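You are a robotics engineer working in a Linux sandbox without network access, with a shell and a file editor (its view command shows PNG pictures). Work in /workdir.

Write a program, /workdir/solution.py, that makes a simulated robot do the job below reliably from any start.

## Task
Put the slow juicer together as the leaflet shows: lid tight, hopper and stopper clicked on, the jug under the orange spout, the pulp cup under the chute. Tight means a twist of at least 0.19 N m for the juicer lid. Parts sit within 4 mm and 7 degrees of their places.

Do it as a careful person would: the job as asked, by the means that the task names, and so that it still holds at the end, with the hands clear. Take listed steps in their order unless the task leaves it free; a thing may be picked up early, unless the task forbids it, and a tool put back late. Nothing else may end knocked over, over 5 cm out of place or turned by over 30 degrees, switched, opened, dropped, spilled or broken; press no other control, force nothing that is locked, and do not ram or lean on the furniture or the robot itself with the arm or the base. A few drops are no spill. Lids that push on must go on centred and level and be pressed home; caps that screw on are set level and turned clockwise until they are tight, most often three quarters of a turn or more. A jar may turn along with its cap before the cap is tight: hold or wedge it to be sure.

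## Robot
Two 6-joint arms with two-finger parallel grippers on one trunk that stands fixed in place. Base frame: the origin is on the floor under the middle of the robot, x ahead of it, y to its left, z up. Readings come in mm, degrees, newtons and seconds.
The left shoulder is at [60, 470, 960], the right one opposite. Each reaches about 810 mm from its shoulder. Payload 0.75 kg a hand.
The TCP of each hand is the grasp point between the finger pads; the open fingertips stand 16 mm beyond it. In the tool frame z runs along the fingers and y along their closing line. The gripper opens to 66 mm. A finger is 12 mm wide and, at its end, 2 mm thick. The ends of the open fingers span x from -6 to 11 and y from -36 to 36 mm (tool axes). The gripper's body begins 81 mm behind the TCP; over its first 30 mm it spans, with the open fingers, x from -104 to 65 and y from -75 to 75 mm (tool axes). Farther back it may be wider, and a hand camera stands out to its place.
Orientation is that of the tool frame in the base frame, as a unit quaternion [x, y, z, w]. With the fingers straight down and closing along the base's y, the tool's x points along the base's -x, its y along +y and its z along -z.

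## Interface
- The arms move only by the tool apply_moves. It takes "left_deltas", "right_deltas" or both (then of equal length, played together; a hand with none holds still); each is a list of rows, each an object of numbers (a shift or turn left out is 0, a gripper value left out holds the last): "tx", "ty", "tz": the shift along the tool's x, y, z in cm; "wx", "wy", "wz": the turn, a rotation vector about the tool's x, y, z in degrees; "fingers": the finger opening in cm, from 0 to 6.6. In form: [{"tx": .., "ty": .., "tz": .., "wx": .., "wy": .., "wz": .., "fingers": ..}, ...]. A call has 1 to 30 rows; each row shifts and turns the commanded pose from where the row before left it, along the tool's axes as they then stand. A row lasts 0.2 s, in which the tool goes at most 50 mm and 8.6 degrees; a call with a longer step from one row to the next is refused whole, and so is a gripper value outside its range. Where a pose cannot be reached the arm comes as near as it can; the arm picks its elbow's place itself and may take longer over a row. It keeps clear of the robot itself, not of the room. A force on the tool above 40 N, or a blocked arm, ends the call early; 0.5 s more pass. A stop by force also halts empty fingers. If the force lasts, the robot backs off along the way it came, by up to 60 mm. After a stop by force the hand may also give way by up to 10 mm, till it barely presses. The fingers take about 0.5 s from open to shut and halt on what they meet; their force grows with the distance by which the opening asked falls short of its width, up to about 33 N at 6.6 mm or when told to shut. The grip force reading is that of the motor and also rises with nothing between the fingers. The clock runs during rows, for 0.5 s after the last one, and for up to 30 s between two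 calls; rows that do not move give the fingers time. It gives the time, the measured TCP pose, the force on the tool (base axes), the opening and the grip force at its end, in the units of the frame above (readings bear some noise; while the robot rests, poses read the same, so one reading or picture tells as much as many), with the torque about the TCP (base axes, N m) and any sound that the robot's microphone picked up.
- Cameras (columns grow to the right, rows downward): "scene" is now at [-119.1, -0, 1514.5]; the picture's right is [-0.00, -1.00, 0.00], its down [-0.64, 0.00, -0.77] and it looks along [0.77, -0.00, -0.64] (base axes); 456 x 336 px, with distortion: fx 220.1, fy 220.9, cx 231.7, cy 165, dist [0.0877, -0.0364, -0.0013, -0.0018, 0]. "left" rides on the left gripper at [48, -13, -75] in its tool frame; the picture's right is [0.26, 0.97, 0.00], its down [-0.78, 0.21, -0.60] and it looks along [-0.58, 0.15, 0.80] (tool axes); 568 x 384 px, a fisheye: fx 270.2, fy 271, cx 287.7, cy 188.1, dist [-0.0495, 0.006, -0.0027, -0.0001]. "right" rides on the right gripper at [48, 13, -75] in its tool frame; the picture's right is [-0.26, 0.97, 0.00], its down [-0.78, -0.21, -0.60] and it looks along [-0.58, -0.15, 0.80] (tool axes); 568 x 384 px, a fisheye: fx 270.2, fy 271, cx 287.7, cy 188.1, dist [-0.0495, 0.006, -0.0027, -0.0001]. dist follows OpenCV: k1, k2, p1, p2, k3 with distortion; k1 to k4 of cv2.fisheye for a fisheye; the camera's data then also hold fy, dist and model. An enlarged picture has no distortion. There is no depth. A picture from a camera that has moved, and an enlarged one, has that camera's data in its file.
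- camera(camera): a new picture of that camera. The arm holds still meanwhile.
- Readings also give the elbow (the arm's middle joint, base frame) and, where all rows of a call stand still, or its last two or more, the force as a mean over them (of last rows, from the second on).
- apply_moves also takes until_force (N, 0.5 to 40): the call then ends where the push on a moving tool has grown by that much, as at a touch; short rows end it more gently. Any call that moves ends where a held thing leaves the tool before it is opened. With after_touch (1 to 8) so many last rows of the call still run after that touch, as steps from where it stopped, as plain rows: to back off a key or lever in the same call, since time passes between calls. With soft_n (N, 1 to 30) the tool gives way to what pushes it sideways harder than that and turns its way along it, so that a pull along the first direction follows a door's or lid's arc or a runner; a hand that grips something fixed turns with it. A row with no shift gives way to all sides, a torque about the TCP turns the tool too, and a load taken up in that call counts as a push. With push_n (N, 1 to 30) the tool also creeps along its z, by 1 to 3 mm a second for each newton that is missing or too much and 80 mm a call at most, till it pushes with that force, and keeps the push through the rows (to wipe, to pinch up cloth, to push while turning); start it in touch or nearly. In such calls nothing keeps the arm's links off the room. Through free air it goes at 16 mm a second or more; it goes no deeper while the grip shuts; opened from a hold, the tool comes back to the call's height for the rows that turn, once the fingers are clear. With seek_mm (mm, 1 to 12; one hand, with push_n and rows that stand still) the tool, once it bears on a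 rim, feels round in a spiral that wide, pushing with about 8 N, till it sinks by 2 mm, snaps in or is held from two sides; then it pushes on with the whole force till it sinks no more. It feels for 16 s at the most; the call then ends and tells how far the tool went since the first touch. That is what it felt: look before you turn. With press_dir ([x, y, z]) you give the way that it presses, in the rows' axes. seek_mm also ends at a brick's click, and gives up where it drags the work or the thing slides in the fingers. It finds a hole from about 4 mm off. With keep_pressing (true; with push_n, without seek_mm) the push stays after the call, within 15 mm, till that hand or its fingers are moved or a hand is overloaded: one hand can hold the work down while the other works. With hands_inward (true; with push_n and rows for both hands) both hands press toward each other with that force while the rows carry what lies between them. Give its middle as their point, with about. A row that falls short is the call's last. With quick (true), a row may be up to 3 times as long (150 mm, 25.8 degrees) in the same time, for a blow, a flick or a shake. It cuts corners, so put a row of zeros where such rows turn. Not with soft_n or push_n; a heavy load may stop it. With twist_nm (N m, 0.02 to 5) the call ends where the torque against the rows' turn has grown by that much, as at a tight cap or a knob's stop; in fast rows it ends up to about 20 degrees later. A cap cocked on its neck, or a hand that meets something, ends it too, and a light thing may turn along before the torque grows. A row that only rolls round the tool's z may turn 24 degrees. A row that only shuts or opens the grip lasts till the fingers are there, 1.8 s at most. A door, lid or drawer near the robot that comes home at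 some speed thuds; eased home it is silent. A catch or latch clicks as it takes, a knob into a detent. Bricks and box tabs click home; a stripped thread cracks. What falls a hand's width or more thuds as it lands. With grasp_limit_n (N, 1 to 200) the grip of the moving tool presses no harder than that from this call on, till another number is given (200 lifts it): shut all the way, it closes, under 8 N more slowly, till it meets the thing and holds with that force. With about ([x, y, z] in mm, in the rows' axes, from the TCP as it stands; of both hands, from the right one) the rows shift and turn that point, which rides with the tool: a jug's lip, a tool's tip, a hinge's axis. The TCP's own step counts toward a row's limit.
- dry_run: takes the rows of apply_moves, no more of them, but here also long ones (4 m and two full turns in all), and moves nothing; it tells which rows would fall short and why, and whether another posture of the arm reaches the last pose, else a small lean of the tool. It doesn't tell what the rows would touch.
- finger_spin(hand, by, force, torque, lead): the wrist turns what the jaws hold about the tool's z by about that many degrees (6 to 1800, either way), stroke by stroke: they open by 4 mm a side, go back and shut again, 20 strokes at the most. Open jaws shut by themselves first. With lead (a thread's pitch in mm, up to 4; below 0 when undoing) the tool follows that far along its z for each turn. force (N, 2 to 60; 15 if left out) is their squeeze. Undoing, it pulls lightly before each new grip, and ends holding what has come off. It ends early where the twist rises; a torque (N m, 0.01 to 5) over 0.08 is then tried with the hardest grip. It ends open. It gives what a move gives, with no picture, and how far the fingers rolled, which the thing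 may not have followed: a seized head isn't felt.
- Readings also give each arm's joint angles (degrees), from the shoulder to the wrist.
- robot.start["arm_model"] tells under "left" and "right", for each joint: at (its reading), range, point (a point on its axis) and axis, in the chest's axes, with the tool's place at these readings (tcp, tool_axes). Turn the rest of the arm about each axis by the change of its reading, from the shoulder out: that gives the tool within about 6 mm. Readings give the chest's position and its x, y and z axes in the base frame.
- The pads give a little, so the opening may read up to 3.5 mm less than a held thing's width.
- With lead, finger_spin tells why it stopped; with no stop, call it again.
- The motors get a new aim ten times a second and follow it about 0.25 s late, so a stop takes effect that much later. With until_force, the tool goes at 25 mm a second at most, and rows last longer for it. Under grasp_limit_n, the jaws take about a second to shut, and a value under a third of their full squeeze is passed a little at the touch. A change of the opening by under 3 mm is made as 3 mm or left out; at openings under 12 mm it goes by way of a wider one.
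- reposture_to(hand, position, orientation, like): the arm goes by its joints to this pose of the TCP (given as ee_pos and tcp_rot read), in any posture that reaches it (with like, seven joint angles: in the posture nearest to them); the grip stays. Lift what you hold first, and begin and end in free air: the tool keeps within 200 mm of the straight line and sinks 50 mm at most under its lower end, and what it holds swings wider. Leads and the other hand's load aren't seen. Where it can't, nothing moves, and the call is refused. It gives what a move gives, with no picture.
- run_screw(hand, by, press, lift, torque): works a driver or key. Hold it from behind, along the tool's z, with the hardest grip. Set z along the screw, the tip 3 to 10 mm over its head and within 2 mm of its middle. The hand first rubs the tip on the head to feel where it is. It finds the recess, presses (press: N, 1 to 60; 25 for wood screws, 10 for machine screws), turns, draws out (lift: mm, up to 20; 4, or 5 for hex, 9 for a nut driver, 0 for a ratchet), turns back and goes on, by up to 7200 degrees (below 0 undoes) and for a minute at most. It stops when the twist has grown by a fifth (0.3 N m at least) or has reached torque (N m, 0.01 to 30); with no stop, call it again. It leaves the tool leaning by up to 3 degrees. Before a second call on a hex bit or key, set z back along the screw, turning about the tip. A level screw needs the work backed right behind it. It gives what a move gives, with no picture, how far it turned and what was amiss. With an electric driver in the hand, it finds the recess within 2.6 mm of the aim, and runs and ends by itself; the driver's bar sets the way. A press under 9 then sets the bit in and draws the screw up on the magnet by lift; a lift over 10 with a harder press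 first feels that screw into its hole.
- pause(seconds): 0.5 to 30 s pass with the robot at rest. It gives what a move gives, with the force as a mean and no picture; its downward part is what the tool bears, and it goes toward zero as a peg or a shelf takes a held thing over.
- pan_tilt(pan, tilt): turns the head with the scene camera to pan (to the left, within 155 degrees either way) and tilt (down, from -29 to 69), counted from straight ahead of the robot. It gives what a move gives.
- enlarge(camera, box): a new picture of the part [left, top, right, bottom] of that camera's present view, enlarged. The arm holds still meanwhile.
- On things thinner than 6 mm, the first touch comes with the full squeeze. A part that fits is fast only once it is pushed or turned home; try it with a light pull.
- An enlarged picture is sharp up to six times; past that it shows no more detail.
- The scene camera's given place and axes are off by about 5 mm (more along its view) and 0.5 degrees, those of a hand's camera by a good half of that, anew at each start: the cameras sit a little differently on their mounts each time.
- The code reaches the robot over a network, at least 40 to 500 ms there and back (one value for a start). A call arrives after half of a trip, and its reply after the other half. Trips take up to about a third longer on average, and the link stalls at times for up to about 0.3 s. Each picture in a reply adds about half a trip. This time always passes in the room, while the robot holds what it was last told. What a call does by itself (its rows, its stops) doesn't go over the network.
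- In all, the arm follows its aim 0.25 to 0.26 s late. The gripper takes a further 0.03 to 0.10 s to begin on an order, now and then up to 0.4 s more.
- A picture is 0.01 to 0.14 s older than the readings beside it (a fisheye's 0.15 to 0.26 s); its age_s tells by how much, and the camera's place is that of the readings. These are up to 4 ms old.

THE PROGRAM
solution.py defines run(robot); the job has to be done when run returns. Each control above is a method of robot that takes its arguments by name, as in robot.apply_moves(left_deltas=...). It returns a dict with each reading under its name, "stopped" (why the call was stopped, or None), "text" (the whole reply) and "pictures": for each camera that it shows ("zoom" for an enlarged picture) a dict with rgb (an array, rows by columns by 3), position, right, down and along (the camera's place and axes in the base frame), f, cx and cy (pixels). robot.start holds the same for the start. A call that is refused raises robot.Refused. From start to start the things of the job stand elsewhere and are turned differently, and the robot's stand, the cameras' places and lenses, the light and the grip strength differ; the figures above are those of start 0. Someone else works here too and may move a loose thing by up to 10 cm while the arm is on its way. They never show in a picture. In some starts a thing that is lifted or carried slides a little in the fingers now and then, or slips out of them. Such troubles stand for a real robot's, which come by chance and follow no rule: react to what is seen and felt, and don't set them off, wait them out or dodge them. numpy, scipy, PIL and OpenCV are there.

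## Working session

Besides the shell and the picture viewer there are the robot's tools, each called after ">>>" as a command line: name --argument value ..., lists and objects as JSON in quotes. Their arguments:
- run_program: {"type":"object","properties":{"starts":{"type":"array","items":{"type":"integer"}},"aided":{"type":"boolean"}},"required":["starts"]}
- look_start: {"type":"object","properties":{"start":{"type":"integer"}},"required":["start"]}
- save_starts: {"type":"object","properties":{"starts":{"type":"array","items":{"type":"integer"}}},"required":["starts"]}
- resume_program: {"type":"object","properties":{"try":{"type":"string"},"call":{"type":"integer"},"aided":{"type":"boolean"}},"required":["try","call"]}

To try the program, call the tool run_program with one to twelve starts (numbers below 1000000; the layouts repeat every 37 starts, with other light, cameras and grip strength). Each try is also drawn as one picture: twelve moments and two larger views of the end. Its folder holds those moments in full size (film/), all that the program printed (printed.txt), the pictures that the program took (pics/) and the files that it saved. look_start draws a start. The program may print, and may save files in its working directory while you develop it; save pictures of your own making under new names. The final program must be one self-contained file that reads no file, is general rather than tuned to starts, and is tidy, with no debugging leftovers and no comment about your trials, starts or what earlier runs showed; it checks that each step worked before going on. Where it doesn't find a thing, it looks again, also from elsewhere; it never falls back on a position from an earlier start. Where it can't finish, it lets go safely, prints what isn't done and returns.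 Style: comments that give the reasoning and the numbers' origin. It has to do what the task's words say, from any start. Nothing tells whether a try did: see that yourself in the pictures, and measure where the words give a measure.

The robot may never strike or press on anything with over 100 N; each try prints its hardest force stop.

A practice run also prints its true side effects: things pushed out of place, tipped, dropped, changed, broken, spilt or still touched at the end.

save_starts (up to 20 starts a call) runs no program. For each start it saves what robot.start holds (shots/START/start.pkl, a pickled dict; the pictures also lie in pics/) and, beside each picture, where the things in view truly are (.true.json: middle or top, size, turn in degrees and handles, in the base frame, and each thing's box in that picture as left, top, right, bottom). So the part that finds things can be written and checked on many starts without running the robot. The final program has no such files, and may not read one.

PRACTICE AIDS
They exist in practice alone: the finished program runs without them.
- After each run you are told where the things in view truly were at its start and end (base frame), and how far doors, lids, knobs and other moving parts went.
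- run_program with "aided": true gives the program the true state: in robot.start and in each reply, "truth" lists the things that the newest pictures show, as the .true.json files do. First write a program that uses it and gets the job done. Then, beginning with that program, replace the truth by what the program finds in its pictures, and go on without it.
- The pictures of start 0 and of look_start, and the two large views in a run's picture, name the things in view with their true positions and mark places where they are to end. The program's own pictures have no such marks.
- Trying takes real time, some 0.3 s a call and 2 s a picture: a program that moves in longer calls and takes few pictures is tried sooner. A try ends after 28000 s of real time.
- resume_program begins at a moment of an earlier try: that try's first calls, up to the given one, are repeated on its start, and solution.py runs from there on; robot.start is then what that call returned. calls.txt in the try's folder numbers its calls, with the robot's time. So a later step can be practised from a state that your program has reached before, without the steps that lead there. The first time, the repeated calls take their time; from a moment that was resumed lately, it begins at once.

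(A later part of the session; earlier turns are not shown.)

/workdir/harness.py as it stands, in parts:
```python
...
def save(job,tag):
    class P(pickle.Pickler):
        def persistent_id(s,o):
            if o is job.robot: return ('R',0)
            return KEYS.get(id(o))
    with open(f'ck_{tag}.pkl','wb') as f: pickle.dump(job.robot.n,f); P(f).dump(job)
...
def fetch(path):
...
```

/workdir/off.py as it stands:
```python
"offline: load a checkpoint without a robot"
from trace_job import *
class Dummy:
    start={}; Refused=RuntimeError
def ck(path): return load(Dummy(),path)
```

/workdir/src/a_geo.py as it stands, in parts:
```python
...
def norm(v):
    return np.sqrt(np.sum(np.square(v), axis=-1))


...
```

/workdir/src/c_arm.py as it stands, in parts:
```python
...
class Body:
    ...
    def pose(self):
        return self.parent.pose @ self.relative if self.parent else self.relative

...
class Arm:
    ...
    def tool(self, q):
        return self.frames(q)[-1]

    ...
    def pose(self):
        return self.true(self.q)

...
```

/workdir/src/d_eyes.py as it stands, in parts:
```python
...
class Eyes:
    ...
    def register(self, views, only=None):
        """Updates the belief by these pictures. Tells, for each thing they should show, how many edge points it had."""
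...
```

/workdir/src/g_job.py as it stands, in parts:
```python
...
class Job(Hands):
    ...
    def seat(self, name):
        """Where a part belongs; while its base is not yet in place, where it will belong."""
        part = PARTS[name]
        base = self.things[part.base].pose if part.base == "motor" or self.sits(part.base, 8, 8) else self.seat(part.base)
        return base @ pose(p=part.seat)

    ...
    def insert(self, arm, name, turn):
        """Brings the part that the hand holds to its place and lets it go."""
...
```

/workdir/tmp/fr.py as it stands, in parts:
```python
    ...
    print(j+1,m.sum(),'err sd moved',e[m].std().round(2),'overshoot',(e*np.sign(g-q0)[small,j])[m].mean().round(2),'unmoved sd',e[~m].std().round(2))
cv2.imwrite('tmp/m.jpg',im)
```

>>> run_program --starts '[0,2,3,4,5,7]' --aided true

```text
start 0: the program ran to its end; ended at 349 s after 250 calls; force stops 0; side effects: none; picture: runs/033_start0/film.png
truly, at the start (base frame, mm): juice jug middle [424.0, -383.0, 803.0], turned -24.0 degrees; froth sieve middle [438.0, -194.0, 772.0], turned 168.0 degrees; pulp cup middle [479.0, 232.0, 807.0], turned 95.0 degrees; juicer bowl middle [604.0, -31.0, 796.0], turned -90.0 degrees; wiper cage middle [604.0, 165.0, 788.0], turned -90.0 degrees; juicer strainer middle [674.0, 332.0, 791.0], turned 53.0 degrees; juicer auger middle [520.0, 403.0, 782.0], turned -9.0 degrees; juicer pusher middle [430.0, 403.0, 795.0], turned 2.0 degrees; spout stopper middle [406.0, 227.0, 771.0], turned -106.0 degrees; juicer lid middle [590.0, -257.0, 794.0], turned -166.0 degrees; juicer hopper middle [642.0, -411.0, 782.0], turned -13.0 degrees; juicer motor middle [421.0, -30.0, 838.0], turned -90.0 degrees; long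 bamboo board middle [506.0, -30.0, 751.0], turned -90.0 degrees
truly, at the end (base frame, mm): juice jug middle [412.0, -142.0, 803.0], turned -91.0 degrees; froth sieve middle [429.0, -141.0, 844.0], turned 165.0 degrees; pulp cup middle [421.0, 80.0, 807.0], turned 82.0 degrees; juicer bowl middle [604.0, -31.0, 796.0], turned -90.0 degrees; wiper cage middle [604.0, 165.0, 788.0], turned -90.0 degrees; juicer strainer middle [674.0, 332.0, 791.0], turned 53.0 degrees; juicer auger middle [520.0, 403.0, 782.0], turned -9.0 degrees; juicer pusher middle [430.0, 403.0, 795.0], turned 2.0 degrees; spout stopper middle [406.0, 227.0, 771.0], turned -106.0 degrees; juicer lid middle [590.0, -257.0, 794.0], turned -166.0 degrees; juicer hopper middle [642.0, -411.0, 782.0], turned -13.0 degrees; juicer motor middle [421.0, -30.0, 838.0], turned -90.0 degrees; long bamboo board middle [506.0, -30.0, 751.0], turned -90.0 degrees
~~~~~~~~~~^^^^^^^^^^^
  File "/workdir/trace_job.py", line 19, in g
    try: out=f(self,*a,**k)
             ~^^^^^^^^^^^^^
  File "/workdir/src/g_job.py", line 132, in verify
    body.ride(None)
    ~~~~~~~~~^^^^^^
  File "/workdir/src/c_arm.py", line 52, in ride
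    M, before, change = self.pose, self.motion(), np.eye(len(self.belief.x))
                        ^^^^^^^^^
  File "/workdir/src/c_arm.py", line 78, in pose
    return self.parent.pose @ self.relative if self.parent else self.relative
                                                                ^^^^^^^^^^^^^
  File "/workdir/src/c_arm.py", line 74, in relative
    return nudged(self.local, self.belief.x[self.slot])
  File "/workdir/src/a_geo.py", line 62, in nudged
    return pose(rot(twist[3:]) @ M[:3, :3], M[:3, 3] + twist[:3])
                                 ~^^^^^^^^
TypeError: 'NoneType' object is not subscriptable

start 2: the program ran to its end; ended at 2423 s after 1527 calls; force stops 0; side effects: none; picture: runs/033_start2/film.png
truly, at the start (base frame, mm): juice jug middle [401.0, -458.0, 803.0], turned -47.0 degrees; froth sieve middle [455.0, -255.0, 772.0], turned -171.0 degrees; pulp cup middle [393.0, 314.0, 807.0], turned -33.0 degrees; juicer bowl middle [654.0, -81.0, 796.0], turned -90.0 degrees; wiper cage middle [668.0, 109.0, 788.0], turned -95.0 degrees; juicer strainer middle [646.0, 307.0, 791.0], turned 71.0 degrees; juicer auger middle [526.0, 142.0, 794.0], turned -90.0 degrees; juicer pusher middle [428.0, 142.0, 807.0], turned -90.0 degrees; spout stopper middle [500.0, 342.0, 757.0], turned -4.0 degrees; juicer lid middle [633.0, -282.0, 794.0], turned -90.0 degrees; juicer hopper middle [665.0, -460.0, 782.0], turned 17.0 degrees; juicer motor middle [471.0, -80.0, 838.0], turned -90.0 degrees; long bamboo board middle [556.0, -80.0, 751.0], turned -90.0 degrees
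truly, at the end (base frame, mm): juice jug middle [456.0, -192.0, 803.0], turned -90.0 degrees; froth sieve middle [472.0, -191.0, 844.0], turned -156.0 degrees; pulp cup middle [471.0, 28.0, 807.0], turned -48.0 degrees; juicer bowl middle [470.0, -86.0, 921.0], turned -93.0 degrees; wiper cage middle [471.0, -79.0, 921.0], turned -104.0 degrees; juicer strainer middle [470.0, -78.0, 924.0], turned 83.0 degrees; juicer auger middle [471.0, -80.0, 929.0], turned -33.0 degrees; juicer pusher middle [470.0, -80.0, 1021.0], turned -108.0 degrees; spout stopper middle [411.0, 70.0, 771.0], turned -62.0 degrees; juicer lid middle [471.0, -80.0, 983.0], turned 16.0 degrees; juicer hopper middle [471.0, -80.0, 1031.0], turned 58.0 degrees
Trying again: no free way for the right hand.
While clearing the hands: no free way for the right hand.
Trying again: no free way for the right hand.
While clearing the hands: no free way for the right hand.
Trying again: no free way for the right hand.
While clearing the hands: no free way for the right hand.
Trying again: no free way for the right hand.
While clearing the hands: no free way for the right hand.
Trying again: no free way for the right hand.
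While clearing the hands: no free way for the right hand.
Trying again: there is no way to move the cage.
Trying again: the cage does not go in.
Trying again: the fingers did not shut on the pusher as they should.
While clearing the hands: the right arm was stopped: out of reach.
Trying again: the fingers did not shut on the pusher as they should.
Trying again: the fingers did not shut on the pusher as they should.
Not done: stopper.

start 3: the program ran to its end; ended at 1662 s after 1162 calls; force stops 0; side effects: none; picture: runs/033_start3/film.png
truly, at the start (base frame, mm): juice jug middle [366.0, -404.0, 798.0], turned -62.0 degrees; froth sieve middle [329.0, -175.0, 772.0], turned -13.0 degrees; pulp cup middle [337.0, 392.0, 807.0], turned 170.0 degrees; juicer bowl middle [554.0, 19.0, 796.0], turned -90.0 degrees; wiper cage middle [554.0, 215.0, 788.0], turned -90.0 degrees; juicer strainer middle [566.0, 400.0, 791.0], turned 11.0 degrees; juicer auger middle [426.0, 242.0, 794.0], turned -90.0 degrees; juicer pusher middle [328.0, 242.0, 807.0], turned -90.0 degrees; spout stopper middle [560.0, 309.0, 771.0], turned 102.0 degrees; juicer lid middle [530.0, -190.0, 794.0], turned -99.0 degrees; juicer hopper middle [570.0, -359.0, 782.0], turned -3.0 degrees; juicer motor middle [371.0, 20.0, 838.0], turned -90.0 degrees; long bamboo board middle [456.0, 20.0, 751.0], turned -90.0 degrees
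truly, at the end (base frame, mm): juice jug middle [354.0, -91.0, 803.0], turned -90.0 degrees; froth sieve middle [372.0, -91.0, 844.0], turned -27.0 degrees; pulp cup middle [372.0, 130.0, 807.0], turned 154.0 degrees; juicer bowl middle [371.0, 14.0, 921.0], turned -91.0 degrees; wiper cage middle [371.0, 20.0, 921.0], turned -92.0 degrees; juicer strainer middle [372.0, 21.0, 924.0], turned -35.0 degrees; juicer pusher middle [372.0, 21.0, 1021.0], turned -136.0 degrees; spout stopper middle [306.0, 151.0, 771.0], turned -3.0 degrees; juicer lid middle [371.0, 20.0, 983.0], turned 44.0 degrees; juicer hopper middle [371.0, 20.0, 1031.0], turned 59.0 degrees
Trying again: the jug does not sit right.
Trying again: no free way for the right hand.
While clearing the hands: no free way for the right hand.
Trying again: no free way for the right hand.
While clearing the hands: no free way for the right hand.
Trying again: no free way for the right hand.
While clearing the hands: no free way for the right hand.
Trying again: no free way for the right hand.
While clearing the hands: no free way for the right hand.
Trying again: no free way for the right hand.
While clearing the hands: no free way for the right hand.
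Not done: stopper.

start 4: the program ran to its end; ended at 5224 s after 2264 calls; force stops 39, the hardest at 69 N; side effects: ju wiper on the floor; ju strainer on the floor; ju lid on the floor; ju jug on the floor; ju sieve on the floor; ju motor was pushed out of place; picture: runs/033_start4/film.png
truly, at the start (base frame, mm): juice jug middle [448.0, -361.0, 803.0], turned 0.0 degrees; froth sieve middle [479.0, -241.0, 772.0], turned -11.0 degrees; pulp cup middle [365.0, 309.0, 803.0], turned 70.0 degrees; juicer bowl middle [654.0, -31.0, 796.0], turned -90.0 degrees; wiper cage middle [654.0, 165.0, 788.0], turned -90.0 degrees; juicer strainer middle [721.0, 365.0, 787.0], turned -117.0 degrees; juicer auger middle [520.0, 402.0, 782.0], turned -85.0 degrees; juicer pusher middle [425.0, 213.0, 807.0], turned 141.0 degrees; spout stopper middle [522.0, 203.0, 771.0], turned -112.0 degrees; juicer lid middle [654.0, -245.0, 794.0], turned -90.0 degrees; juicer hopper middle [572.0, -391.0, 782.0], turned -149.0 degrees; juicer motor middle [471.0, -30.0, 838.0], turned -90.0 degrees; long bamboo board middle [556.0, -30.0, 751.0], turned -90.0 degrees
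truly, at the end (base frame, mm): froth sieve middle [192.0, -223.0, 15.0], turned -133.0 degrees; pulp cup middle [470.0, 81.0, 807.0], turned 64.0 degrees; juicer bowl middle [654.0, -2.0, 796.0], turned -91.0 degrees; wiper cage middle [356.0, -361.0, 31.0], turned 86.0 degrees; juicer strainer middle [200.0, -543.0, 34.0], turned -109.0 degrees; juicer auger middle [457.0, -14.0, 790.0], turned 29.0 degrees; juicer pusher middle [480.0, 221.0, 807.0], turned 147.0 degrees; spout stopper middle [407.0, 39.0, 771.0], turned -40.0 degrees; juicer lid middle [113.0, -604.0, 41.0], turned -32.0 degrees; juicer hopper middle [572.0, -391.0, 782.0], turned -149.0 degrees; juicer motor middle [514.0, -102.0, 838.0], turned 174.0 degrees; long bamboo board middle [556.0, -30.0, 751.0], turned -90.0 degrees; green towel middle [811.0, -568.0, 766.0], its own corners [[852.0, -656.0, 746.0], [776.0, -655.0, 749.0], [721.0, -626.0, 748.0], [849.0, -492.0, 747.0]], 21% lying open; juicer leaflet middle [877.0, -74.0, 878.0], turned -82.0 degrees
ght arm was stopped: stopped in row 3 (right hand): the force on the tool passed its limit at 40 N (the readings are from after the stop); the commanded pose is now the measured one.
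While clearing the hands: the right arm was stopped: stopped in row 3 (right hand): the force on the tool passed its limit at 40 N (the readings are from after the stop); the commanded pose is now the measured one.
Trying again: the right arm was stopped: stopped in row 2 (right hand): the force on the tool passed its limit at 40 N (the readings are from after the stop); the commanded pose is now the measured one.
While clearing the hands: the right arm was stopped: stopped in row 3 (right hand): the force on the tool passed its limit at 40 N (the readings are from after the stop); the commanded pose is now the measured one.
Trying again: the right arm was stopped: stopped in row 3 (right hand): the force on the tool passed its limit at 40 N (the readings are from after the stop); the commanded pose is now the measured one.
While clearing the hands: the right arm was stopped: stopped in row 4 (right hand): the force on the tool passed its limit at 40 N (the readings are from after the stop); the commanded pose is now the measured one.
Trying again: the right arm was stopped: stopped in row 5 (right hand): the force on the tool passed its limit at 40 N (the readings are from after the stop); the commanded pose is now the measured one.
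While clearing the hands: the right arm was stopped: stopped in row 2 (right hand): the force on the tool passed its limit at 40 N (the readings are from after the stop); the commanded pose is now the measured one.
Traceback (most recent call last):
  File "/workdir/trace_job.py", line 72, in main
    try: J.work() if resume else J.assemble()
                                 ~~~~~~~~~~^^
  File "/workdir/src/g_job.py", line 252, in assemble
    self.work()
    ~~~~~~~~~^^
  File "/workdir/src/g_job.py", line 275, in work
    self.rest(arm)
    ~~~~~~~~~^^^^^
  File "/workdir/src/f_moves.py", line 36, in rest
    self.move(arm, self.planner.route(arm, self.home(arm)), 40)
    ~~~~~~~~~^^^^^^^^^^^^^^^^^^^^^^^^^^^^^^^^^^^^^^^^^^^^^^^^^^
  File "/workdir/src/f_moves.py", line 26, in move
    raise Trouble(f"the {arm.side} arm was stopped: {cut}")
src.c_arm.Trouble: the right arm was stopped: stopped in row 3 (right hand): the force on the tool passed its limit at 40 N (the readings are from after the stop); the commanded pose is now the measured one

start 5: the program ran to its end; ended at 1361 s after 901 calls; force stops 0; side effects: none; picture: runs/033_start5/film.png
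truly, at the start (base frame, mm): juice jug middle [455.0, -301.0, 803.0], turned 125.0 degrees; froth sieve middle [401.0, -101.0, 772.0], turned -133.0 degrees; pulp cup middle [538.0, 409.0, 807.0], turned 167.0 degrees; juicer bowl middle [654.0, 69.0, 796.0], turned -90.0 degrees; wiper cage middle [654.0, 265.0, 788.0], turned -90.0 degrees; juicer strainer middle [676.0, 445.0, 791.0], turned 35.0 degrees; juicer auger middle [543.0, 305.0, 794.0], turned -178.0 degrees; juicer pusher middle [416.0, 403.0, 807.0], turned -87.0 degrees; spout stopper middle [425.0, 482.0, 759.0], turned -159.0 degrees; juicer lid middle [654.0, -145.0, 794.0], turned -90.0 degrees; juicer hopper middle [602.0, -372.0, 770.0], turned 130.0 degrees; juicer motor middle [471.0, 70.0, 838.0], turned -90.0 degrees; long bamboo board middle [556.0, 70.0, 751.0], turned -90.0 degrees
truly, at the end (base frame, mm): juice jug middle [455.0, -42.0, 803.0], turned -90.0 degrees; froth sieve middle [472.0, -42.0, 844.0], turned -119.0 degrees; pulp cup middle [472.0, 178.0, 807.0], turned 137.0 degrees; juicer bowl middle [472.0, 64.0, 921.0], turned -90.0 degrees; wiper cage middle [472.0, 70.0, 921.0], turned -90.0 degrees; juicer strainer middle [473.0, 70.0, 924.0], turned -12.0 degrees; juicer pusher middle [416.0, 403.0, 807.0], turned -87.0 degrees; spout stopper middle [434.0, 477.0, 759.0], turned -160.0 degrees; juicer lid middle [472.0, 71.0, 990.0], turned -45.0 degrees; juicer hopper middle [472.0, 71.0, 1039.0], turned -127.0 degrees
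Trying again: no free way for the left hand.
Trying again: no free way for the left hand.
Trying again: no free way for the left hand.
Trying again: no free way for the left hand.
Trying again: no free way for the left hand.
Trying again: the left hand cannot reach.
While clearing the hands: no free way for the left hand.
Trying again: the auger is not where it was.
While clearing the hands: the left hand cannot reach.
Trying again: the auger is not where it was.
While clearing the hands: the left hand cannot reach.
Trying again: the auger is not where it was.
While clearing the hands: the left hand cannot reach.
Trying again: the auger is not where it was.
While clearing the hands: the left hand cannot reach.
Trying again: the right hand cannot reach.
While clearing the hands: the left hand cannot reach.
Trying again: no free way for the left hand.
While clearing the hands: the left hand cannot reach.
Trying again: no free way for the left hand.
While clearing the hands: the left hand cannot reach.
Trying again: no free way for the left hand.
While clearing the hands: the left hand cannot reach.
Trying again: no free way for the left hand.
While clearing the hands: the left hand cannot reach.
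Trying again: no free way for the left hand.
While clearing the hands: the left hand cannot reach.
Trying again: no free way for the left hand.
While clearing the hands: the left hand cannot reach.
Trying again: no free way for the left hand.
While clearing the hands: the left hand cannot reach.
Trying again: no free way for the left hand.
While clearing the hands: the left hand cannot reach.
Trying again: no free way for the left hand.
While clearing the hands: the left hand cannot reach.
Trying again: no free way for the left hand.
While clearing the hands: the left hand cannot reach.
Trying again: no free way for the left hand.
While clearing the hands: the left hand cannot reach.
Trying again: no free way for the left hand.
While clearing the hands: the left hand cannot reach.
Trying again: no free way for the left hand.
While clearing the hands: the left hand cannot reach.
Trying again: no free way for the left hand.
While clearing the hands: the left hand cannot reach.
Not done: stopper, auger, lid, hopper, pusher.

start 7: the program ran to its end; ended at 2635 s after 1356 calls; force stops 0; side effects: none; picture: runs/033_start7/film.png
truly, at the start (base frame, mm): juice jug middle [420.0, -307.0, 803.0], turned -25.0 degrees; froth sieve middle [343.0, -105.0, 772.0], turned -44.0 degrees; pulp cup middle [471.0, 304.0, 807.0], turned -98.0 degrees; juicer bowl middle [604.0, 69.0, 796.0], turned -90.0 degrees; wiper cage middle [604.0, 265.0, 788.0], turned -90.0 degrees; juicer strainer middle [617.0, 487.0, 787.0], turned -152.0 degrees; juicer auger middle [364.0, 300.0, 794.0], turned -109.0 degrees; juicer pusher middle [411.0, 540.0, 771.0], turned -33.0 degrees; spout stopper middle [481.0, 466.0, 771.0], turned -111.0 degrees; juicer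 lid middle [604.0, -145.0, 794.0], turned -90.0 degrees; juicer hopper middle [608.0, -309.0, 782.0], turned 15.0 degrees; juicer motor middle [421.0, 70.0, 838.0], turned -90.0 degrees; long bamboo board middle [506.0, 70.0, 751.0], turned -90.0 degrees
truly, at the end (base frame, mm): juice jug middle [405.0, -42.0, 803.0], turned -90.0 degrees; froth sieve middle [421.0, -41.0, 844.0], turned -48.0 degrees; pulp cup middle [423.0, 181.0, 807.0], turned -126.0 degrees; juicer bowl middle [421.0, 64.0, 921.0], turned -92.0 degrees; wiper cage middle [421.0, 70.0, 921.0], turned -91.0 degrees; juicer strainer middle [422.0, 71.0, 924.0], turned 143.0 degrees; juicer pusher middle [408.0, 539.0, 771.0], turned -28.0 degrees; spout stopper middle [475.0, 467.0, 771.0], turned -109.0 degrees; juicer lid middle [421.0, 70.0, 983.0], turned -3.0 degrees; juicer hopper middle [421.0, 70.0, 1031.0], turned -16.0 degrees
Trying again: the cup is not where it was.
Trying again: the cup does not go in.
Trying again: the cup does not go in.
Trying again: no free way for the left hand.
Trying again: no free way for the left hand.
Trying again: no free way for the left hand.
Trying again: no free way for the left hand.
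Trying again: no free way for the left hand.
Trying again: the right hand cannot reach.
Trying again: the fingers did not shut on the pusher as they should.
Trying again: the fingers did not shut on the pusher as they should.
Trying again: the fingers did not shut on the pusher as they should.
Trying again: the fingers did not shut on the pusher as they should.
Trying again: the fingers did not shut on the pusher as they should.
Not done: stopper, pusher.
```

```bash
cd /workdir; awk 'NR%3==2{print $3}' tmp/mem.txt | sort -n | tail -1; awk 'NR%3==0{print $1}' tmp/mem.txt | sed -n '1~15p' | tr '\n' ' '; du -sh runs; for s in 0 2 3 4 5 7; do tail -1 runs/033_start$s/log.txt; done; grep -n -m12 -E "!!|>>|GONE" runs/033_start4/log.txt | cut -c1-150; echo; tail -42 runs/033_start0/log.txt | head -16 | cut -c1-170
```

```text
2494
0.07 0.76 0.68 0.30 0.92 1.02 0.80 0.87 0.69 0.45 0.59 0.12 0.39 0.36 9.3G	runs
[ 250] END t 347.1 cpu 55 22:16:34
[1527] END t 2420.2 cpu 323 22:51:17
[1162] END t 1661.1 cpu 269 22:41:12
[2264] END t 5224.1 cpu 1361 23:26:37
[ 901] END t 1359.7 cpu 238 22:34:08
[1356] END t 2629.8 cpu 338 22:50:09
57:[ 175]   !! Trouble('the cup does not sit right')
101:[ 339]  !! Trouble('the jug does not go in')
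194:[ 655]     >> apply_moves stopped in row 5 (right hand): the arm was blocked; the commanded pose is now the measured one ['stops so far: 1', 'stop
195:[ 655]  !! Trouble('the right arm was stopped: stopped in row 5 (right hand): the arm was blocked; the commanded pose is now the measured one')
198:[ 656]      >> apply_moves None ['stops so far: 1']
200:[ 659]      >> apply_moves None ['stops so far: 1']
201:[ 660]       >> apply_moves None ['stops so far: 1']
202:[ 661]       >> apply_moves None ['stops so far: 1']
205:[ 662]       >> apply_moves None ['stops so far: 1']
206:[ 663]       >> apply_moves None ['stops so far: 1']
207:[ 664]       >> apply_moves None ['stops so far: 1']
209:[ 667]     >> apply_moves None ['stops so far: 1']

[ 250] Traceback (most recent call last):
  File "/workdir/trace_job.py", line 72, in main
    try: J.work() if resume else J.assemble()
                                 ~~~~~~~~~~^^
  File "/workdir/src/g_job.py", line 252, in assemble
    self.work()
    ~~~~~~~~~^^
  File "/workdir/src/g_job.py", line 268, in work
    self.fit(name)
    ~~~~~~~~^^^^^^
  File "/workdir/trace_job.py", line 66, in fit2
    fit(J,name)
    ~~~^^^^^^^^
  File "/workdir/src/g_job.py", line 222, in fit
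    self.insert(way.arm, name, way.turn)
    ~~~~~~~~~~~^^^^^^^^^^^^^^^^^^^^^^^^^
```

```bash
cd /workdir; sed -n '16,196p' runs/033_start4/log.txt | cut -c1-150 | grep -v -E "enter|let_go|verify" | sed -n '1,200p' | awk 'NR<=4 || (NR>=24 && NR<=36) || (NR>=60)' | head -125
```

```text
[  16]   plan cup left cost 0.2 turn 0 pad [-17.  30.  88.] lean 10
[  16] pick left cup [-18.  30.  98.] 
[  20]     look cup cup: est-true [ 3.9 17.3  0.9] lean 18.2/18 yaw -0.4/160 foot 756.4/741.0 sup 0.82
[  23]     look cup cup: est-true [ 3.9 17.3  1.1] lean 18.2/18 yaw -0.4/160 foot 756.6/741.0 sup 0.84
[ 122]     look cup off [-1.6 -1.1  4.6] lean 0.4 yaw -0 sup 0.89/0.84 | true c-motor [ -2. 109.] foot 762.0 tilt 1
[ 129]     look cup off [ 0.7 -2.8  5.4] lean 0.5 yaw -2 sup 0.88/0.83 | true c-motor [  0. 107.] foot 763.0 tilt 0
[ 136]     look cup off [ 0.5 -2.7  6.3] lean 0.5 yaw -2 sup 0.89/0.84 | true c-motor [  0. 107.] foot 764.0 tilt 0
[ 140]    lowered to -0.5 of -3.0 F [ 15.4 -12.7   0.6]
[ 144]    look cup off [-2.8 -1.7 -0.5] lean 0.4 yaw -0 sup 0.89/0.83 | true c-motor [ -3. 109.] foot 757.0 tilt 1
[ 148]     look cup off [-3.6  1.5  6.3] lean 1.0 yaw 0 sup 0.89/0.84 | true c-motor [ -3. 111.] foot 763.0 tilt 1
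[ 156]     look cup off [ 1.1 -3.1  7.7] lean 0.3 yaw -1 sup 0.89/0.85 | true c-motor [  0. 107.] foot 765.0 tilt 0
[ 162]     look cup off [ 0.4 -3.   8.1] lean 0.2 yaw -1 sup 0.89/0.85 | true c-motor [  0. 107.] foot 766.0 tilt 0
[ 165]    lowered to -0.8 of -3.0 F [ 15.3 -12.4   1. ]
[ 169]    look cup off [-1.5 -2.3 -0.5] lean 0.4 yaw 0 sup 0.88/0.86 | true c-motor [ -2. 108.] foot 757.0 tilt 0
[ 175]     look cup off [-1.6 -2.6 -0.9] lean 0.2 yaw 0 sup 0.86/0.84 | true c-motor [ -2. 107.] foot 757.0 tilt 0
[ 175]   !! Trouble('the cup does not sit right')
[ 175] recover 
[ 282]    lowered to -0.2 of -3.0 F [3.6 2.5 6.7]
[ 286]    look jug off [1.8 2.6 1. ] lean 0.8 yaw -0 sup 0.65/0.83 | true c-motor [ -14. -111.] foot 757.0 tilt 1
[ 290]     look jug off [0.4 1.1 8. ] lean 0.2 yaw -0 sup 0.64/0.83 | true c-motor [ -15. -112.] foot 765.0 tilt 0
[ 296]     look jug off [4.4 2.8 9.8] lean 1.1 yaw 0 sup 0.65/0.83 | true c-motor [ -13. -111.] foot 766.0 tilt 1
[ 304]     look jug off [ 3.6  2.3 10.8] lean 1.3 yaw 1 sup 0.64/0.83 | true c-motor [ -14. -112.] foot 766.0 tilt 1
[ 306]    lowered to -0.1 of -3.0 F [2.4 0.8 5.8]
[ 310]    look jug off [3.8 3.2 1. ] lean 0.7 yaw -0 sup 0.65/0.84 | true c-motor [ -12. -111.] foot 758.0 tilt 0
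[ 314]     look jug off [2.  0.1 9.3] lean 0.2 yaw 0 sup 0.66/0.83 | true c-motor [ -14. -113.] foot 766.0 tilt 0
[ 322]     look jug off [ 3.8  2.  11.3] lean 0.7 yaw 0 sup 0.64/0.84 | true c-motor [ -13. -112.] foot 768.0 tilt 1
[ 330]     look jug off [ 4.3  3.  12. ] lean 1.0 yaw 0 sup 0.64/0.84 | true c-motor [ -12. -111.] foot 768.0 tilt 1
[ 335]    lowered to 0.6 of -3.0 F [14.9  7.4 -2.8]
[ 339]    look jug off [2.9 3.3 0.6] lean 0.9 yaw 0 sup 0.67/0.82 | true c-motor [ -14. -111.] foot 757.0 tilt 1
[ 339]  !! Trouble('the jug does not go in')
[ 339] recover 
[ 339]  set_down right [ 458. -330.  757.] 
[ 343]     look jug jug: est-true [10.5 15.2  1.3] lean 0.9/1 yaw 89.3/89 foot 786.4/784.0 sup 0.66
[ 346]     lowered to 0.2 of -2.5 F [-1.1 -0.8  8. ]
[ 351]     look jug jug: est-true [10.1 14.7  0.3] lean 0.1/0 yaw 89.9/89 foot 757.3/757.0 sup 0.71
[ 353] == FIT cup t 592.7 cpu 76 22:20:55
[ 353]   plan cup left cost 0.0 turn 0 pad [17. 30. 88.] lean 20
[ 353] pick left cup [16. 31. 98.] 
[ 357]     look cup off [-1.8 -2.7 -0.8] lean 0.1 yaw -1 sup 0.89/0.91 | true c-motor [ -2. 107.] foot 757.0 tilt 0
[ 360]     look cup off [-1.9 -2.7 -0.8] lean 0.0 yaw -1 sup 0.92/0.89 | true c-motor [ -2. 107.] foot 757.0 tilt 0
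[ 363]    held gap 2.4 grip 30.2 F [-4.4  2.8  0.5] q [-41.3  46.3  69.4   3.9  44.2 -10.7]
[ 366]    look cup off [-4.1 -4.7 33.6] lean 2.1 yaw -1 sup 0.91/0.89 | true c-motor [ -3. 107.] foot 789.0 tilt 2
[ 366] insert left cup 0 
[ 370]    look cup off [ 1.7 -1.6 31.2] lean 0.6 yaw 0 sup 0.89/0.87 | true c-motor [  1. 109.] foot 788.0 tilt 0
[ 374]     look cup off [-1.5 -0.1  9. ] lean 0.3 yaw 0 sup 0.90/0.87 | true c-motor [ -1. 110.] foot 766.0 tilt 0
[ 382]     look cup off [ 3.8 -3.8 12.1] lean 1.0 yaw 1 sup 0.92/0.87 | true c-motor [  3. 107.] foot 769.0 tilt 1
[ 390]     look cup off [ 1.8 -3.   7.9] lean 0.4 yaw -0 sup 0.91/0.88 | true c-motor [  2. 107.] foot 765.0 tilt 0
[ 397]    lowered to -0.7 of -3.0 F [10.5 -9.8 -0.3]
[ 401]    look cup off [ 1.4 -2.2 -0. ] lean 0.4 yaw -0 sup 0.91/0.88 | true c-motor [  1. 108.] foot 757.0 tilt 0
[ 405]     look cup off [ 0.2 -0.2  6.8] lean 0.3 yaw -0 sup 0.88/0.87 | true c-motor [  0. 110.] foot 764.0 tilt 0
[ 413]     look cup off [ 2.2 -2.4  7.9] lean 0.7 yaw -1 sup 0.90/0.88 | true c-motor [  1. 108.] foot 765.0 tilt 1
[ 421]     look cup off [ 1.2 -2.6  8.3] lean 0.9 yaw -2 sup 0.91/0.87 | true c-motor [  0. 108.] foot 765.0 tilt 1
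[ 428]    lowered to -0.3 of -3.0 F [ 3.  -2.2  6.8]
[ 432]    look cup off [ 0.6 -2.4 -0.3] lean 0.6 yaw 0 sup 0.90/0.88 | true c-motor [  1. 108.] foot 757.0 tilt 0
[ 436]     look cup off [-2.2  1.1  5.2] lean 0.5 yaw 0 sup 0.89/0.86 | true c-motor [ -2. 111.] foot 762.0 tilt 1
[ 444]     look cup off [ 2.1 -2.3  7.3] lean 0.9 yaw -1 sup 0.91/0.87 | true c-motor [  1. 108.] foot 764.0 tilt 1
[ 449]     look cup off [ 1.8 -2.2  7.9] lean 0.8 yaw -0 sup 0.90/0.88 | true c-motor [  1. 108.] foot 765.0 tilt 1
[ 455]    lowered to -0.7 of -3.0 F [ 5.8 -5.6  7.7]
[ 459]    look cup off [ 0.6 -2.5 -0.1] lean 0.5 yaw 0 sup 0.91/0.87 | true c-motor [  1. 108.] foot 757.0 tilt 0
[ 463]     look cup off [-2.9 -2.2  8.5] lean 0.1 yaw -0 sup 0.90/0.87 | true c-motor [ -3. 108.] foot 766.0 tilt 0
[ 471]     look cup off [ 2.4 -3.5 11.1] lean 1.1 yaw -2 sup 0.91/0.87 | true c-motor [  1. 107.] foot 768.0 tilt 1
[ 478]     look cup off [ 3.4 -3.5 11.4] lean 1.2 yaw -1 sup 0.91/0.87 | true c-motor [  2. 107.] foot 768.0 tilt 1
[ 483]    lowered to -0.6 of -3.0 F [ 5.  -3.9  6.6]
[ 487]    look cup off [ 1.1 -2.4 -0.2] lean 0.5 yaw 0 sup 0.90/0.88 | true c-motor [  1. 108.] foot 757.0 tilt 0
[ 493]     look cup off [ 1.4 -2.6 -0.4] lean 0.3 yaw 0 sup 0.89/0.87 | true c-motor [  2. 108.] foot 757.0 tilt 0
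[ 495] == FIT jug t 816.5 cpu 99 22:26:05
[ 495]   plan jug right cost 0.6 turn 0 pad [ 34. -19.  80.] lean 20
[ 495] pick right jug [ 33. -21.  90.] 
[ 499]     look jug jug: est-true [ 9.5 15.   0.3] lean 0.1/0 yaw 90.0/89 foot 757.3/757.0 sup 0.71
[ 502]     look jug jug: est-true [ 9.5 15.   0.3] lean 0.1/0 yaw 90.0/89 foot 757.2/757.0 sup 0.70
[ 504]    held gap 2.1 grip 29.6 F [6.7 1.4 1.4] q [  15.    44.4   74.    15.6   73.9 -141.4]
[ 507]    look jug jug: est-true [ 9.4 15.6  1.1] lean 1.3/1 yaw 93.6/93 foot 794.9/793.0 sup 0.66
[ 507] insert right jug 0 
[ 512]    look jug off [ 1.4  6.3 18.2] lean 4.1 yaw 1 sup 0.66/0.83 | true c-motor [ -16. -110.] foot 770.0 tilt 4
[ 516]     look jug off [ 2.2  0.9 13.4] lean 0.5 yaw -0 sup 0.66/0.84 | true c-motor [ -14. -113.] foot 770.0 tilt 0
[ 525]     look jug off [ 3.8  3.1 12. ] lean 1.0 yaw -0 sup 0.65/0.84 | true c-motor [ -13. -111.] foot 768.0 tilt 1
[ 534]     look jug off [ 3.7  3.2 11. ] lean 1.3 yaw 2 sup 0.65/0.83 | true c-motor [ -13. -111.] foot 767.0 tilt 1
[ 541]    lowered to -0.4 of -3.0 F [ 5.2  3.  13.2]
[ 545]    look jug off [0.9 2.7 0.8] lean 1.4 yaw -0 sup 0.65/0.82 | true c-motor [ -14. -112.] foot 757.0 tilt 1
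[ 549]     look jug off [1.3 0.1 7.1] lean 0.4 yaw 0 sup 0.64/0.81 | true c-motor [ -15. -113.] foot 763.0 tilt 1
[ 557]     look jug off [4.3 1.8 9. ] lean 0.7 yaw -2 sup 0.65/0.79 | true c-motor [ -12. -111.] foot 765.0 tilt 0
[ 565]     look jug off [ 3.6  3.7 10. ] lean 1.0 yaw -1 sup 0.64/0.78 | true c-motor [ -13. -110.] foot 766.0 tilt 1
[ 570]    lowered to -0.2 of -3.0 F [3.9 1.7 6.9]
[ 574]    look jug off [0.3 1.  0.3] lean 0.8 yaw 0 sup 0.64/0.79 | true c-motor [ -15. -113.] foot 757.0 tilt 1
[ 580]     look jug off [ 1.1  1.9 -0.3] lean 0.2 yaw 1 sup 0.73/0.84 | true c-motor [ -15. -112.] foot 757.0 tilt 0
[ 582] == FIT sieve t 965.1 cpu 116 22:28:17
[ 582]   plan sieve right cost 0.5 turn -15 pad [-32. -19.  26.] lean 20
[ 582] pick right sieve [-33. -17.  36.] 
[ 587]     look sieve sieve: est-true [ 9.7 16.  -1. ] lean 0.3/0 yaw -0.2/79 foot 756.0/757.0 sup 0.91
[ 590]     look sieve sieve: est-true [ 9.8 16.1 -1.1] lean 0.5/0 yaw -0.2/79 foot 756.0/757.0 sup 0.92
[ 593]    held gap 9.1 grip 30.4 F [4.9 3.6 0.4] q [ 37.6  43.1  89.  -22.   49.5 112. ]
[ 596]    look sieve sieve: est-true [ 9.3 15.7 -0.8] lean 0.8/1 yaw 0.8/82 foot 795.2/795.0 sup 0.93
[ 596] insert right sieve -15 
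[ 600]    look sieve off [ 0.2 -2.2 51.3] lean 1.4 yaw -16 sup 0.88/0.74 | true c-motor [   1. -113.] foot 879.0 tilt 2
[ 604]     look sieve off [ 0.7  0.6 28.6] lean 0.2 yaw -15 sup 0.91/0.70 | true c-motor [   2. -111.] foot 857.0 tilt 0
[ 611]     look sieve off [ 0.2  1.1 29.5] lean 0.6 yaw -15 sup 0.91/0.70 | true c-motor [   1. -110.] foot 858.0 tilt 0
[ 619]     look sieve off [ 0.5  1.8 29.5] lean 0.7 yaw -14 sup 0.91/0.71 | true c-motor [   2. -109.] foot 858.0 tilt 0
[ 626]    lowered to 0.3 of -3.0 F [ 5.   6.3 -0.1]
[ 630]    look sieve off [-0.   0.8  0.4] lean 0.7 yaw -15 sup 0.95/0.66 | true c-motor [   1. -111.] foot 829.0 tilt 0
[ 636]     look sieve off [-0.8  0.1 -0.2] lean 0.2 yaw -15 sup 0.94/0.64 | true c-motor [   0. -111.] foot 829.0 tilt 0
[ 639] == FIT bowl t 1065.7 cpu 126 22:29:43
[ 639]   plan bowl right cost 2.6 turn 0 pad [ 15. -56.  69.] lean 50
[ 639] pick right bowl [  9. -58.  77.] 
[ 644]     look bowl bowl: est-true [ 8.6 18.4  0.2] lean 0.2/0 yaw 0.6/0 foot 757.3/757.0 sup 0.75
[ 647]     look bowl bowl: est-true [ 8.4 18.4  0.3] lean 0.2/0 yaw 0.5/0 foot 757.3/757.0 sup 0.74
[ 651]    held gap 4.2 grip 29.8 F [-1.1 -1.  -0.5] q [ 37.2  68.1  43.6 -38.8  22.9  50.9]
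[ 654]    look bowl bowl: est-true [ 8.8 17.9  0.1] lean 2.0/2 yaw 6.5/6 foot 760.0/756.0 sup 0.71
[ 654] insert right bowl 0 
[ 655]     >> apply_moves stopped in row 5 (right hand): the arm was blocked; the commanded pose is now the measured one ['stops so far: 1', 'stopped 
[ 655]  !! Trouble('the right arm was stopped: stopped in row 5 (right hand): the arm was blocked; the commanded pose is now the measured one')
[ 655] recover 
```

```bash
cd /workdir; cat > sends.py <<'E'
"python3 sends.py RUN first last [name]: joints, lag and believed place after each send"
import sys,glob
from off import *
run,a,b=sys.argv[1],int(sys.argv[2]),int(sys.argv[3])
d=np.loadtxt(f'runs/{run}/sends.txt'); d=d[(d[:,0]>=a)&(d[:,0]<=b)]
f=max(f for f in glob.glob(f'runs/{run}/look*.pkl') if int(f[-8:-4])<=max(a,int(sys.argv[5]) if len(sys.argv)>5 else 0))
J,views=fetch(f); J.eyes.register(views); print(f)
for r in d:
    arm=J.arms[0 if r[1] else 1]; arm.q=r[10:16]
    p=(inv(J.seat(sys.argv[4]))@J.things[sys.argv[4]].pose)[:3,3] if len(sys.argv)>4 and sys.argv[4]!='-' else arm.pose[:3,3]
    print(int(r[0]),arm.side[0],int(r[3]),r[10:16].round(1),(r[10:16]-r[4:10]).round(1),p.round(1),r[16:19].round())
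E
python3 sends.py 033_start4 648 656;  python3 sends.py 033_start4 478 484 cup; python3 sends.py 033_start4 330 336 jug
```

```text
runs/033_start4/look0647.pkl
648 r 6 [ 37.   68.2  43.3 -38.2  22.3  49.7] [-0.1  1.2 -1.   1.7  0.2 -1.5] [671.7 -62.1 835.3] [ 1. -0. -2.]
649 r 5 [ 37.   68.1  43.8 -38.8  22.7  50.6] [-0.1  1.2 -0.5  1.1  0.  -0.6] [670.6 -64.9 832.1] [-4. -3. -1.]
650 r 5 [ 37.1  68.2  43.7 -38.8  23.2  51.4] [-0.   1.3 -0.6  1.1  0.5 -0.4] [670.7 -65.7 832.4] [ 3.  2. -1.]
651 r 5 [ 37.2  68.1  43.6 -38.8  22.9  50.9] [ 0.1  1.2 -0.7  1.1  0.3 -0.9] [670.1 -63.5 833.7] [-1. -1. -0.]
652 r 12 [ 37.1  67.3  43.1 -34.9  26.5  45.8] [ 0.   4.  -0.4  0.4  0.2  0.1] [666.9 -69.5 837.5] [ 24.  20. -13.]
655 r 22 [ 37.   66.8  40.  -27.5  34.2  36. ] [-0.1  2.5 -0.6  1.   0.2 -0.3] [660.6 -76.4 846.1] [ 0.  1. -2.]
656 r 11 [ 38.7  68.8  37.  -37.1  33.1  51.4] [-0.2  3.2 -0.7  1.5 -0.  -1. ] [669.5 -61.8 855.6] [-4. -3. -3.]
runs/033_start4/look0478.pkl
479 l 5 [-42.1  45.6  68.4   7.8  45.8 -11.6] [-0.   0.7 -0.1 -0.1  0.1  0.1] [ 2.9 -1.8 11. ] [ 4. -4. -1.]
480 l 5 [-42.1  45.6  68.4   7.6  46.  -12.4] [ 0.   0.7 -0.1 -0.3  0.3  0.2] [ 2.2 -2.2 11.2] [-4.  3. -2.]
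481 l 5 [-42.1  45.6  68.3   7.8  46.  -13.2] [-0.   0.7 -0.2 -0.1  0.3 -0.1] [ 3.1 -2.9 11.7] [ 1. -0.  1.]
482 l 7 [-42.2  46.7  68.4   8.3  45.9 -13.6] [-0.1 -0.5 -0.1  0.4  0.1 -0.4] [ 0.6 -0.3  0. ] [ 1. -1.  4.]
483 l 3 [-42.2  46.7  68.6   8.2  45.4 -14.4] [-0.2 -0.2 -0.7  0.1  0.6  0.2] [ 1.1 -1.2 -0.7] [ 5. -4.  7.]
484 l 1 [-42.2  46.7  68.6   8.3  45.4 -14.4] [-0.   1.  -0.1 -0.1  0.3 -0. ] [ 1.5 -1.2 -0.9] [ 2. -1.  1.]
runs/033_start4/look0330.pkl
331 r 5 [ 31.   42.3  75.9  15.9  42.1 -35.2] [0.  0.6 0.1 0.1 0.4 0.2] [0.3 0.2 8.9] [-4. -3. -2.]
332 r 5 [ 31.   42.3  75.7  16.1  41.3 -34.7] [-0.   0.6 -0.1  0.3  0.2 -0.1] [ 5.1  3.7 11.1] [-0.  1. -2.]
333 r 5 [ 31.   42.3  75.6  16.2  41.7 -36.1] [-0.   0.6 -0.2  0.4  0.3 -0.4] [ 3.2  2.2 10.8] [-4. -1. -2.]
334 r 7 [ 30.9  43.5  75.7  16.2  41.4 -35.8] [-0.  -1.  -0.1  0.4 -0.  -0.1] [ 1.   0.8 -0.1] [-9. -5.  4.]
335 r 2 [ 30.8  43.2  76.2  16.9  40.6 -36.3] [ 0.   1.7 -0.6  0.3  0.7 -0.3] [1.6 1.6 0.6] [15.  7. -3.]
336 r 1 [ 30.8  43.2  76.4  17.   40.3 -36.4] [-0.   0.7  0.3  0.4 -0.  -0.4] [2.3 2.5 0.5] [-2. -1. -2.]
```

```bash
cd /workdir; cat > tmp/lag.py <<'E'
import sys; sys.path.insert(0,'/workdir')
from off import *
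import glob
J=ck('runs/032_start1/ck_0016_cup.pkl'); arm=J.arms[0]
out=[]
for ri,run in enumerate(sys.argv[1:]):
    S=np.loadtxt(run+'/sends.txt'); S={int(r[0]):r for r in S}
    prev={}
    for line in open(run+'/runs.txt'):
        w=line.split(); n,side,touch=int(w[0]),w[1],int(w[2]); v=np.array(w[3:],float).reshape(6,6); q0,w0,g,q,bias,drag=v
        if not touch and n in S and side in prev and not ('start4' in run and n>654):
            r=S[n]; aim=r[4:10]; d0=prev[side]
            reach=norm(arm.tool(q)[:2,3]-arm.shoulder[:2])
            for j in (1,2,4):
                if 0.8<abs(g-q0)[j] and np.abs(g-q0).max()<14:
                    way=np.sign(g-q0)[j]; out.append((ri,side=='left',r[2],j,way,reach,(q-aim)[j]-way*d0[j],*q))
        prev[side]=drag
out=np.array(out); np.save('tmp/lag.npy',out)
im=np.full((420,1260,3),255,np.uint8); cols=[(255,0,0),(0,160,0),(0,0,255),(200,0,200),(0,170,200),(170,170,0),(0,0,0)]
for k,j in enumerate((1,2,4)):
    s=70 if j==1 else 140; oy=320 if j==1 else 220
    for y in range(-1,5): cv2.line(im,(420*k,oy-s*y),(420*k+400,oy-s*y),(200,)*3); cv2.putText(im,str(y),(420*k,oy-s*y),0,.4,(0,0,0))
    for x in range(300,800,100): cv2.putText(im,str(x),(420*k+int((x-280)*.8)-10,415),0,.4,(0,0,0))
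    for r in out[out[:,3]==j]:
        p=(420*k+int((r[5]-280)*.8),int(oy-s*r[6])); cv2.drawMarker(im,p,cols[int(r[0])],cv2.MARKER_TRIANGLE_UP if r[4]<0 else cv2.MARKER_CROSS,9 if r[2] else 5)
cv2.imwrite('tmp/m.jpg',im)
E
python3 tmp/lag.py runs/032_start1 runs/033_start{0,4,2,3,5,7}
```

```text
(no output)
```

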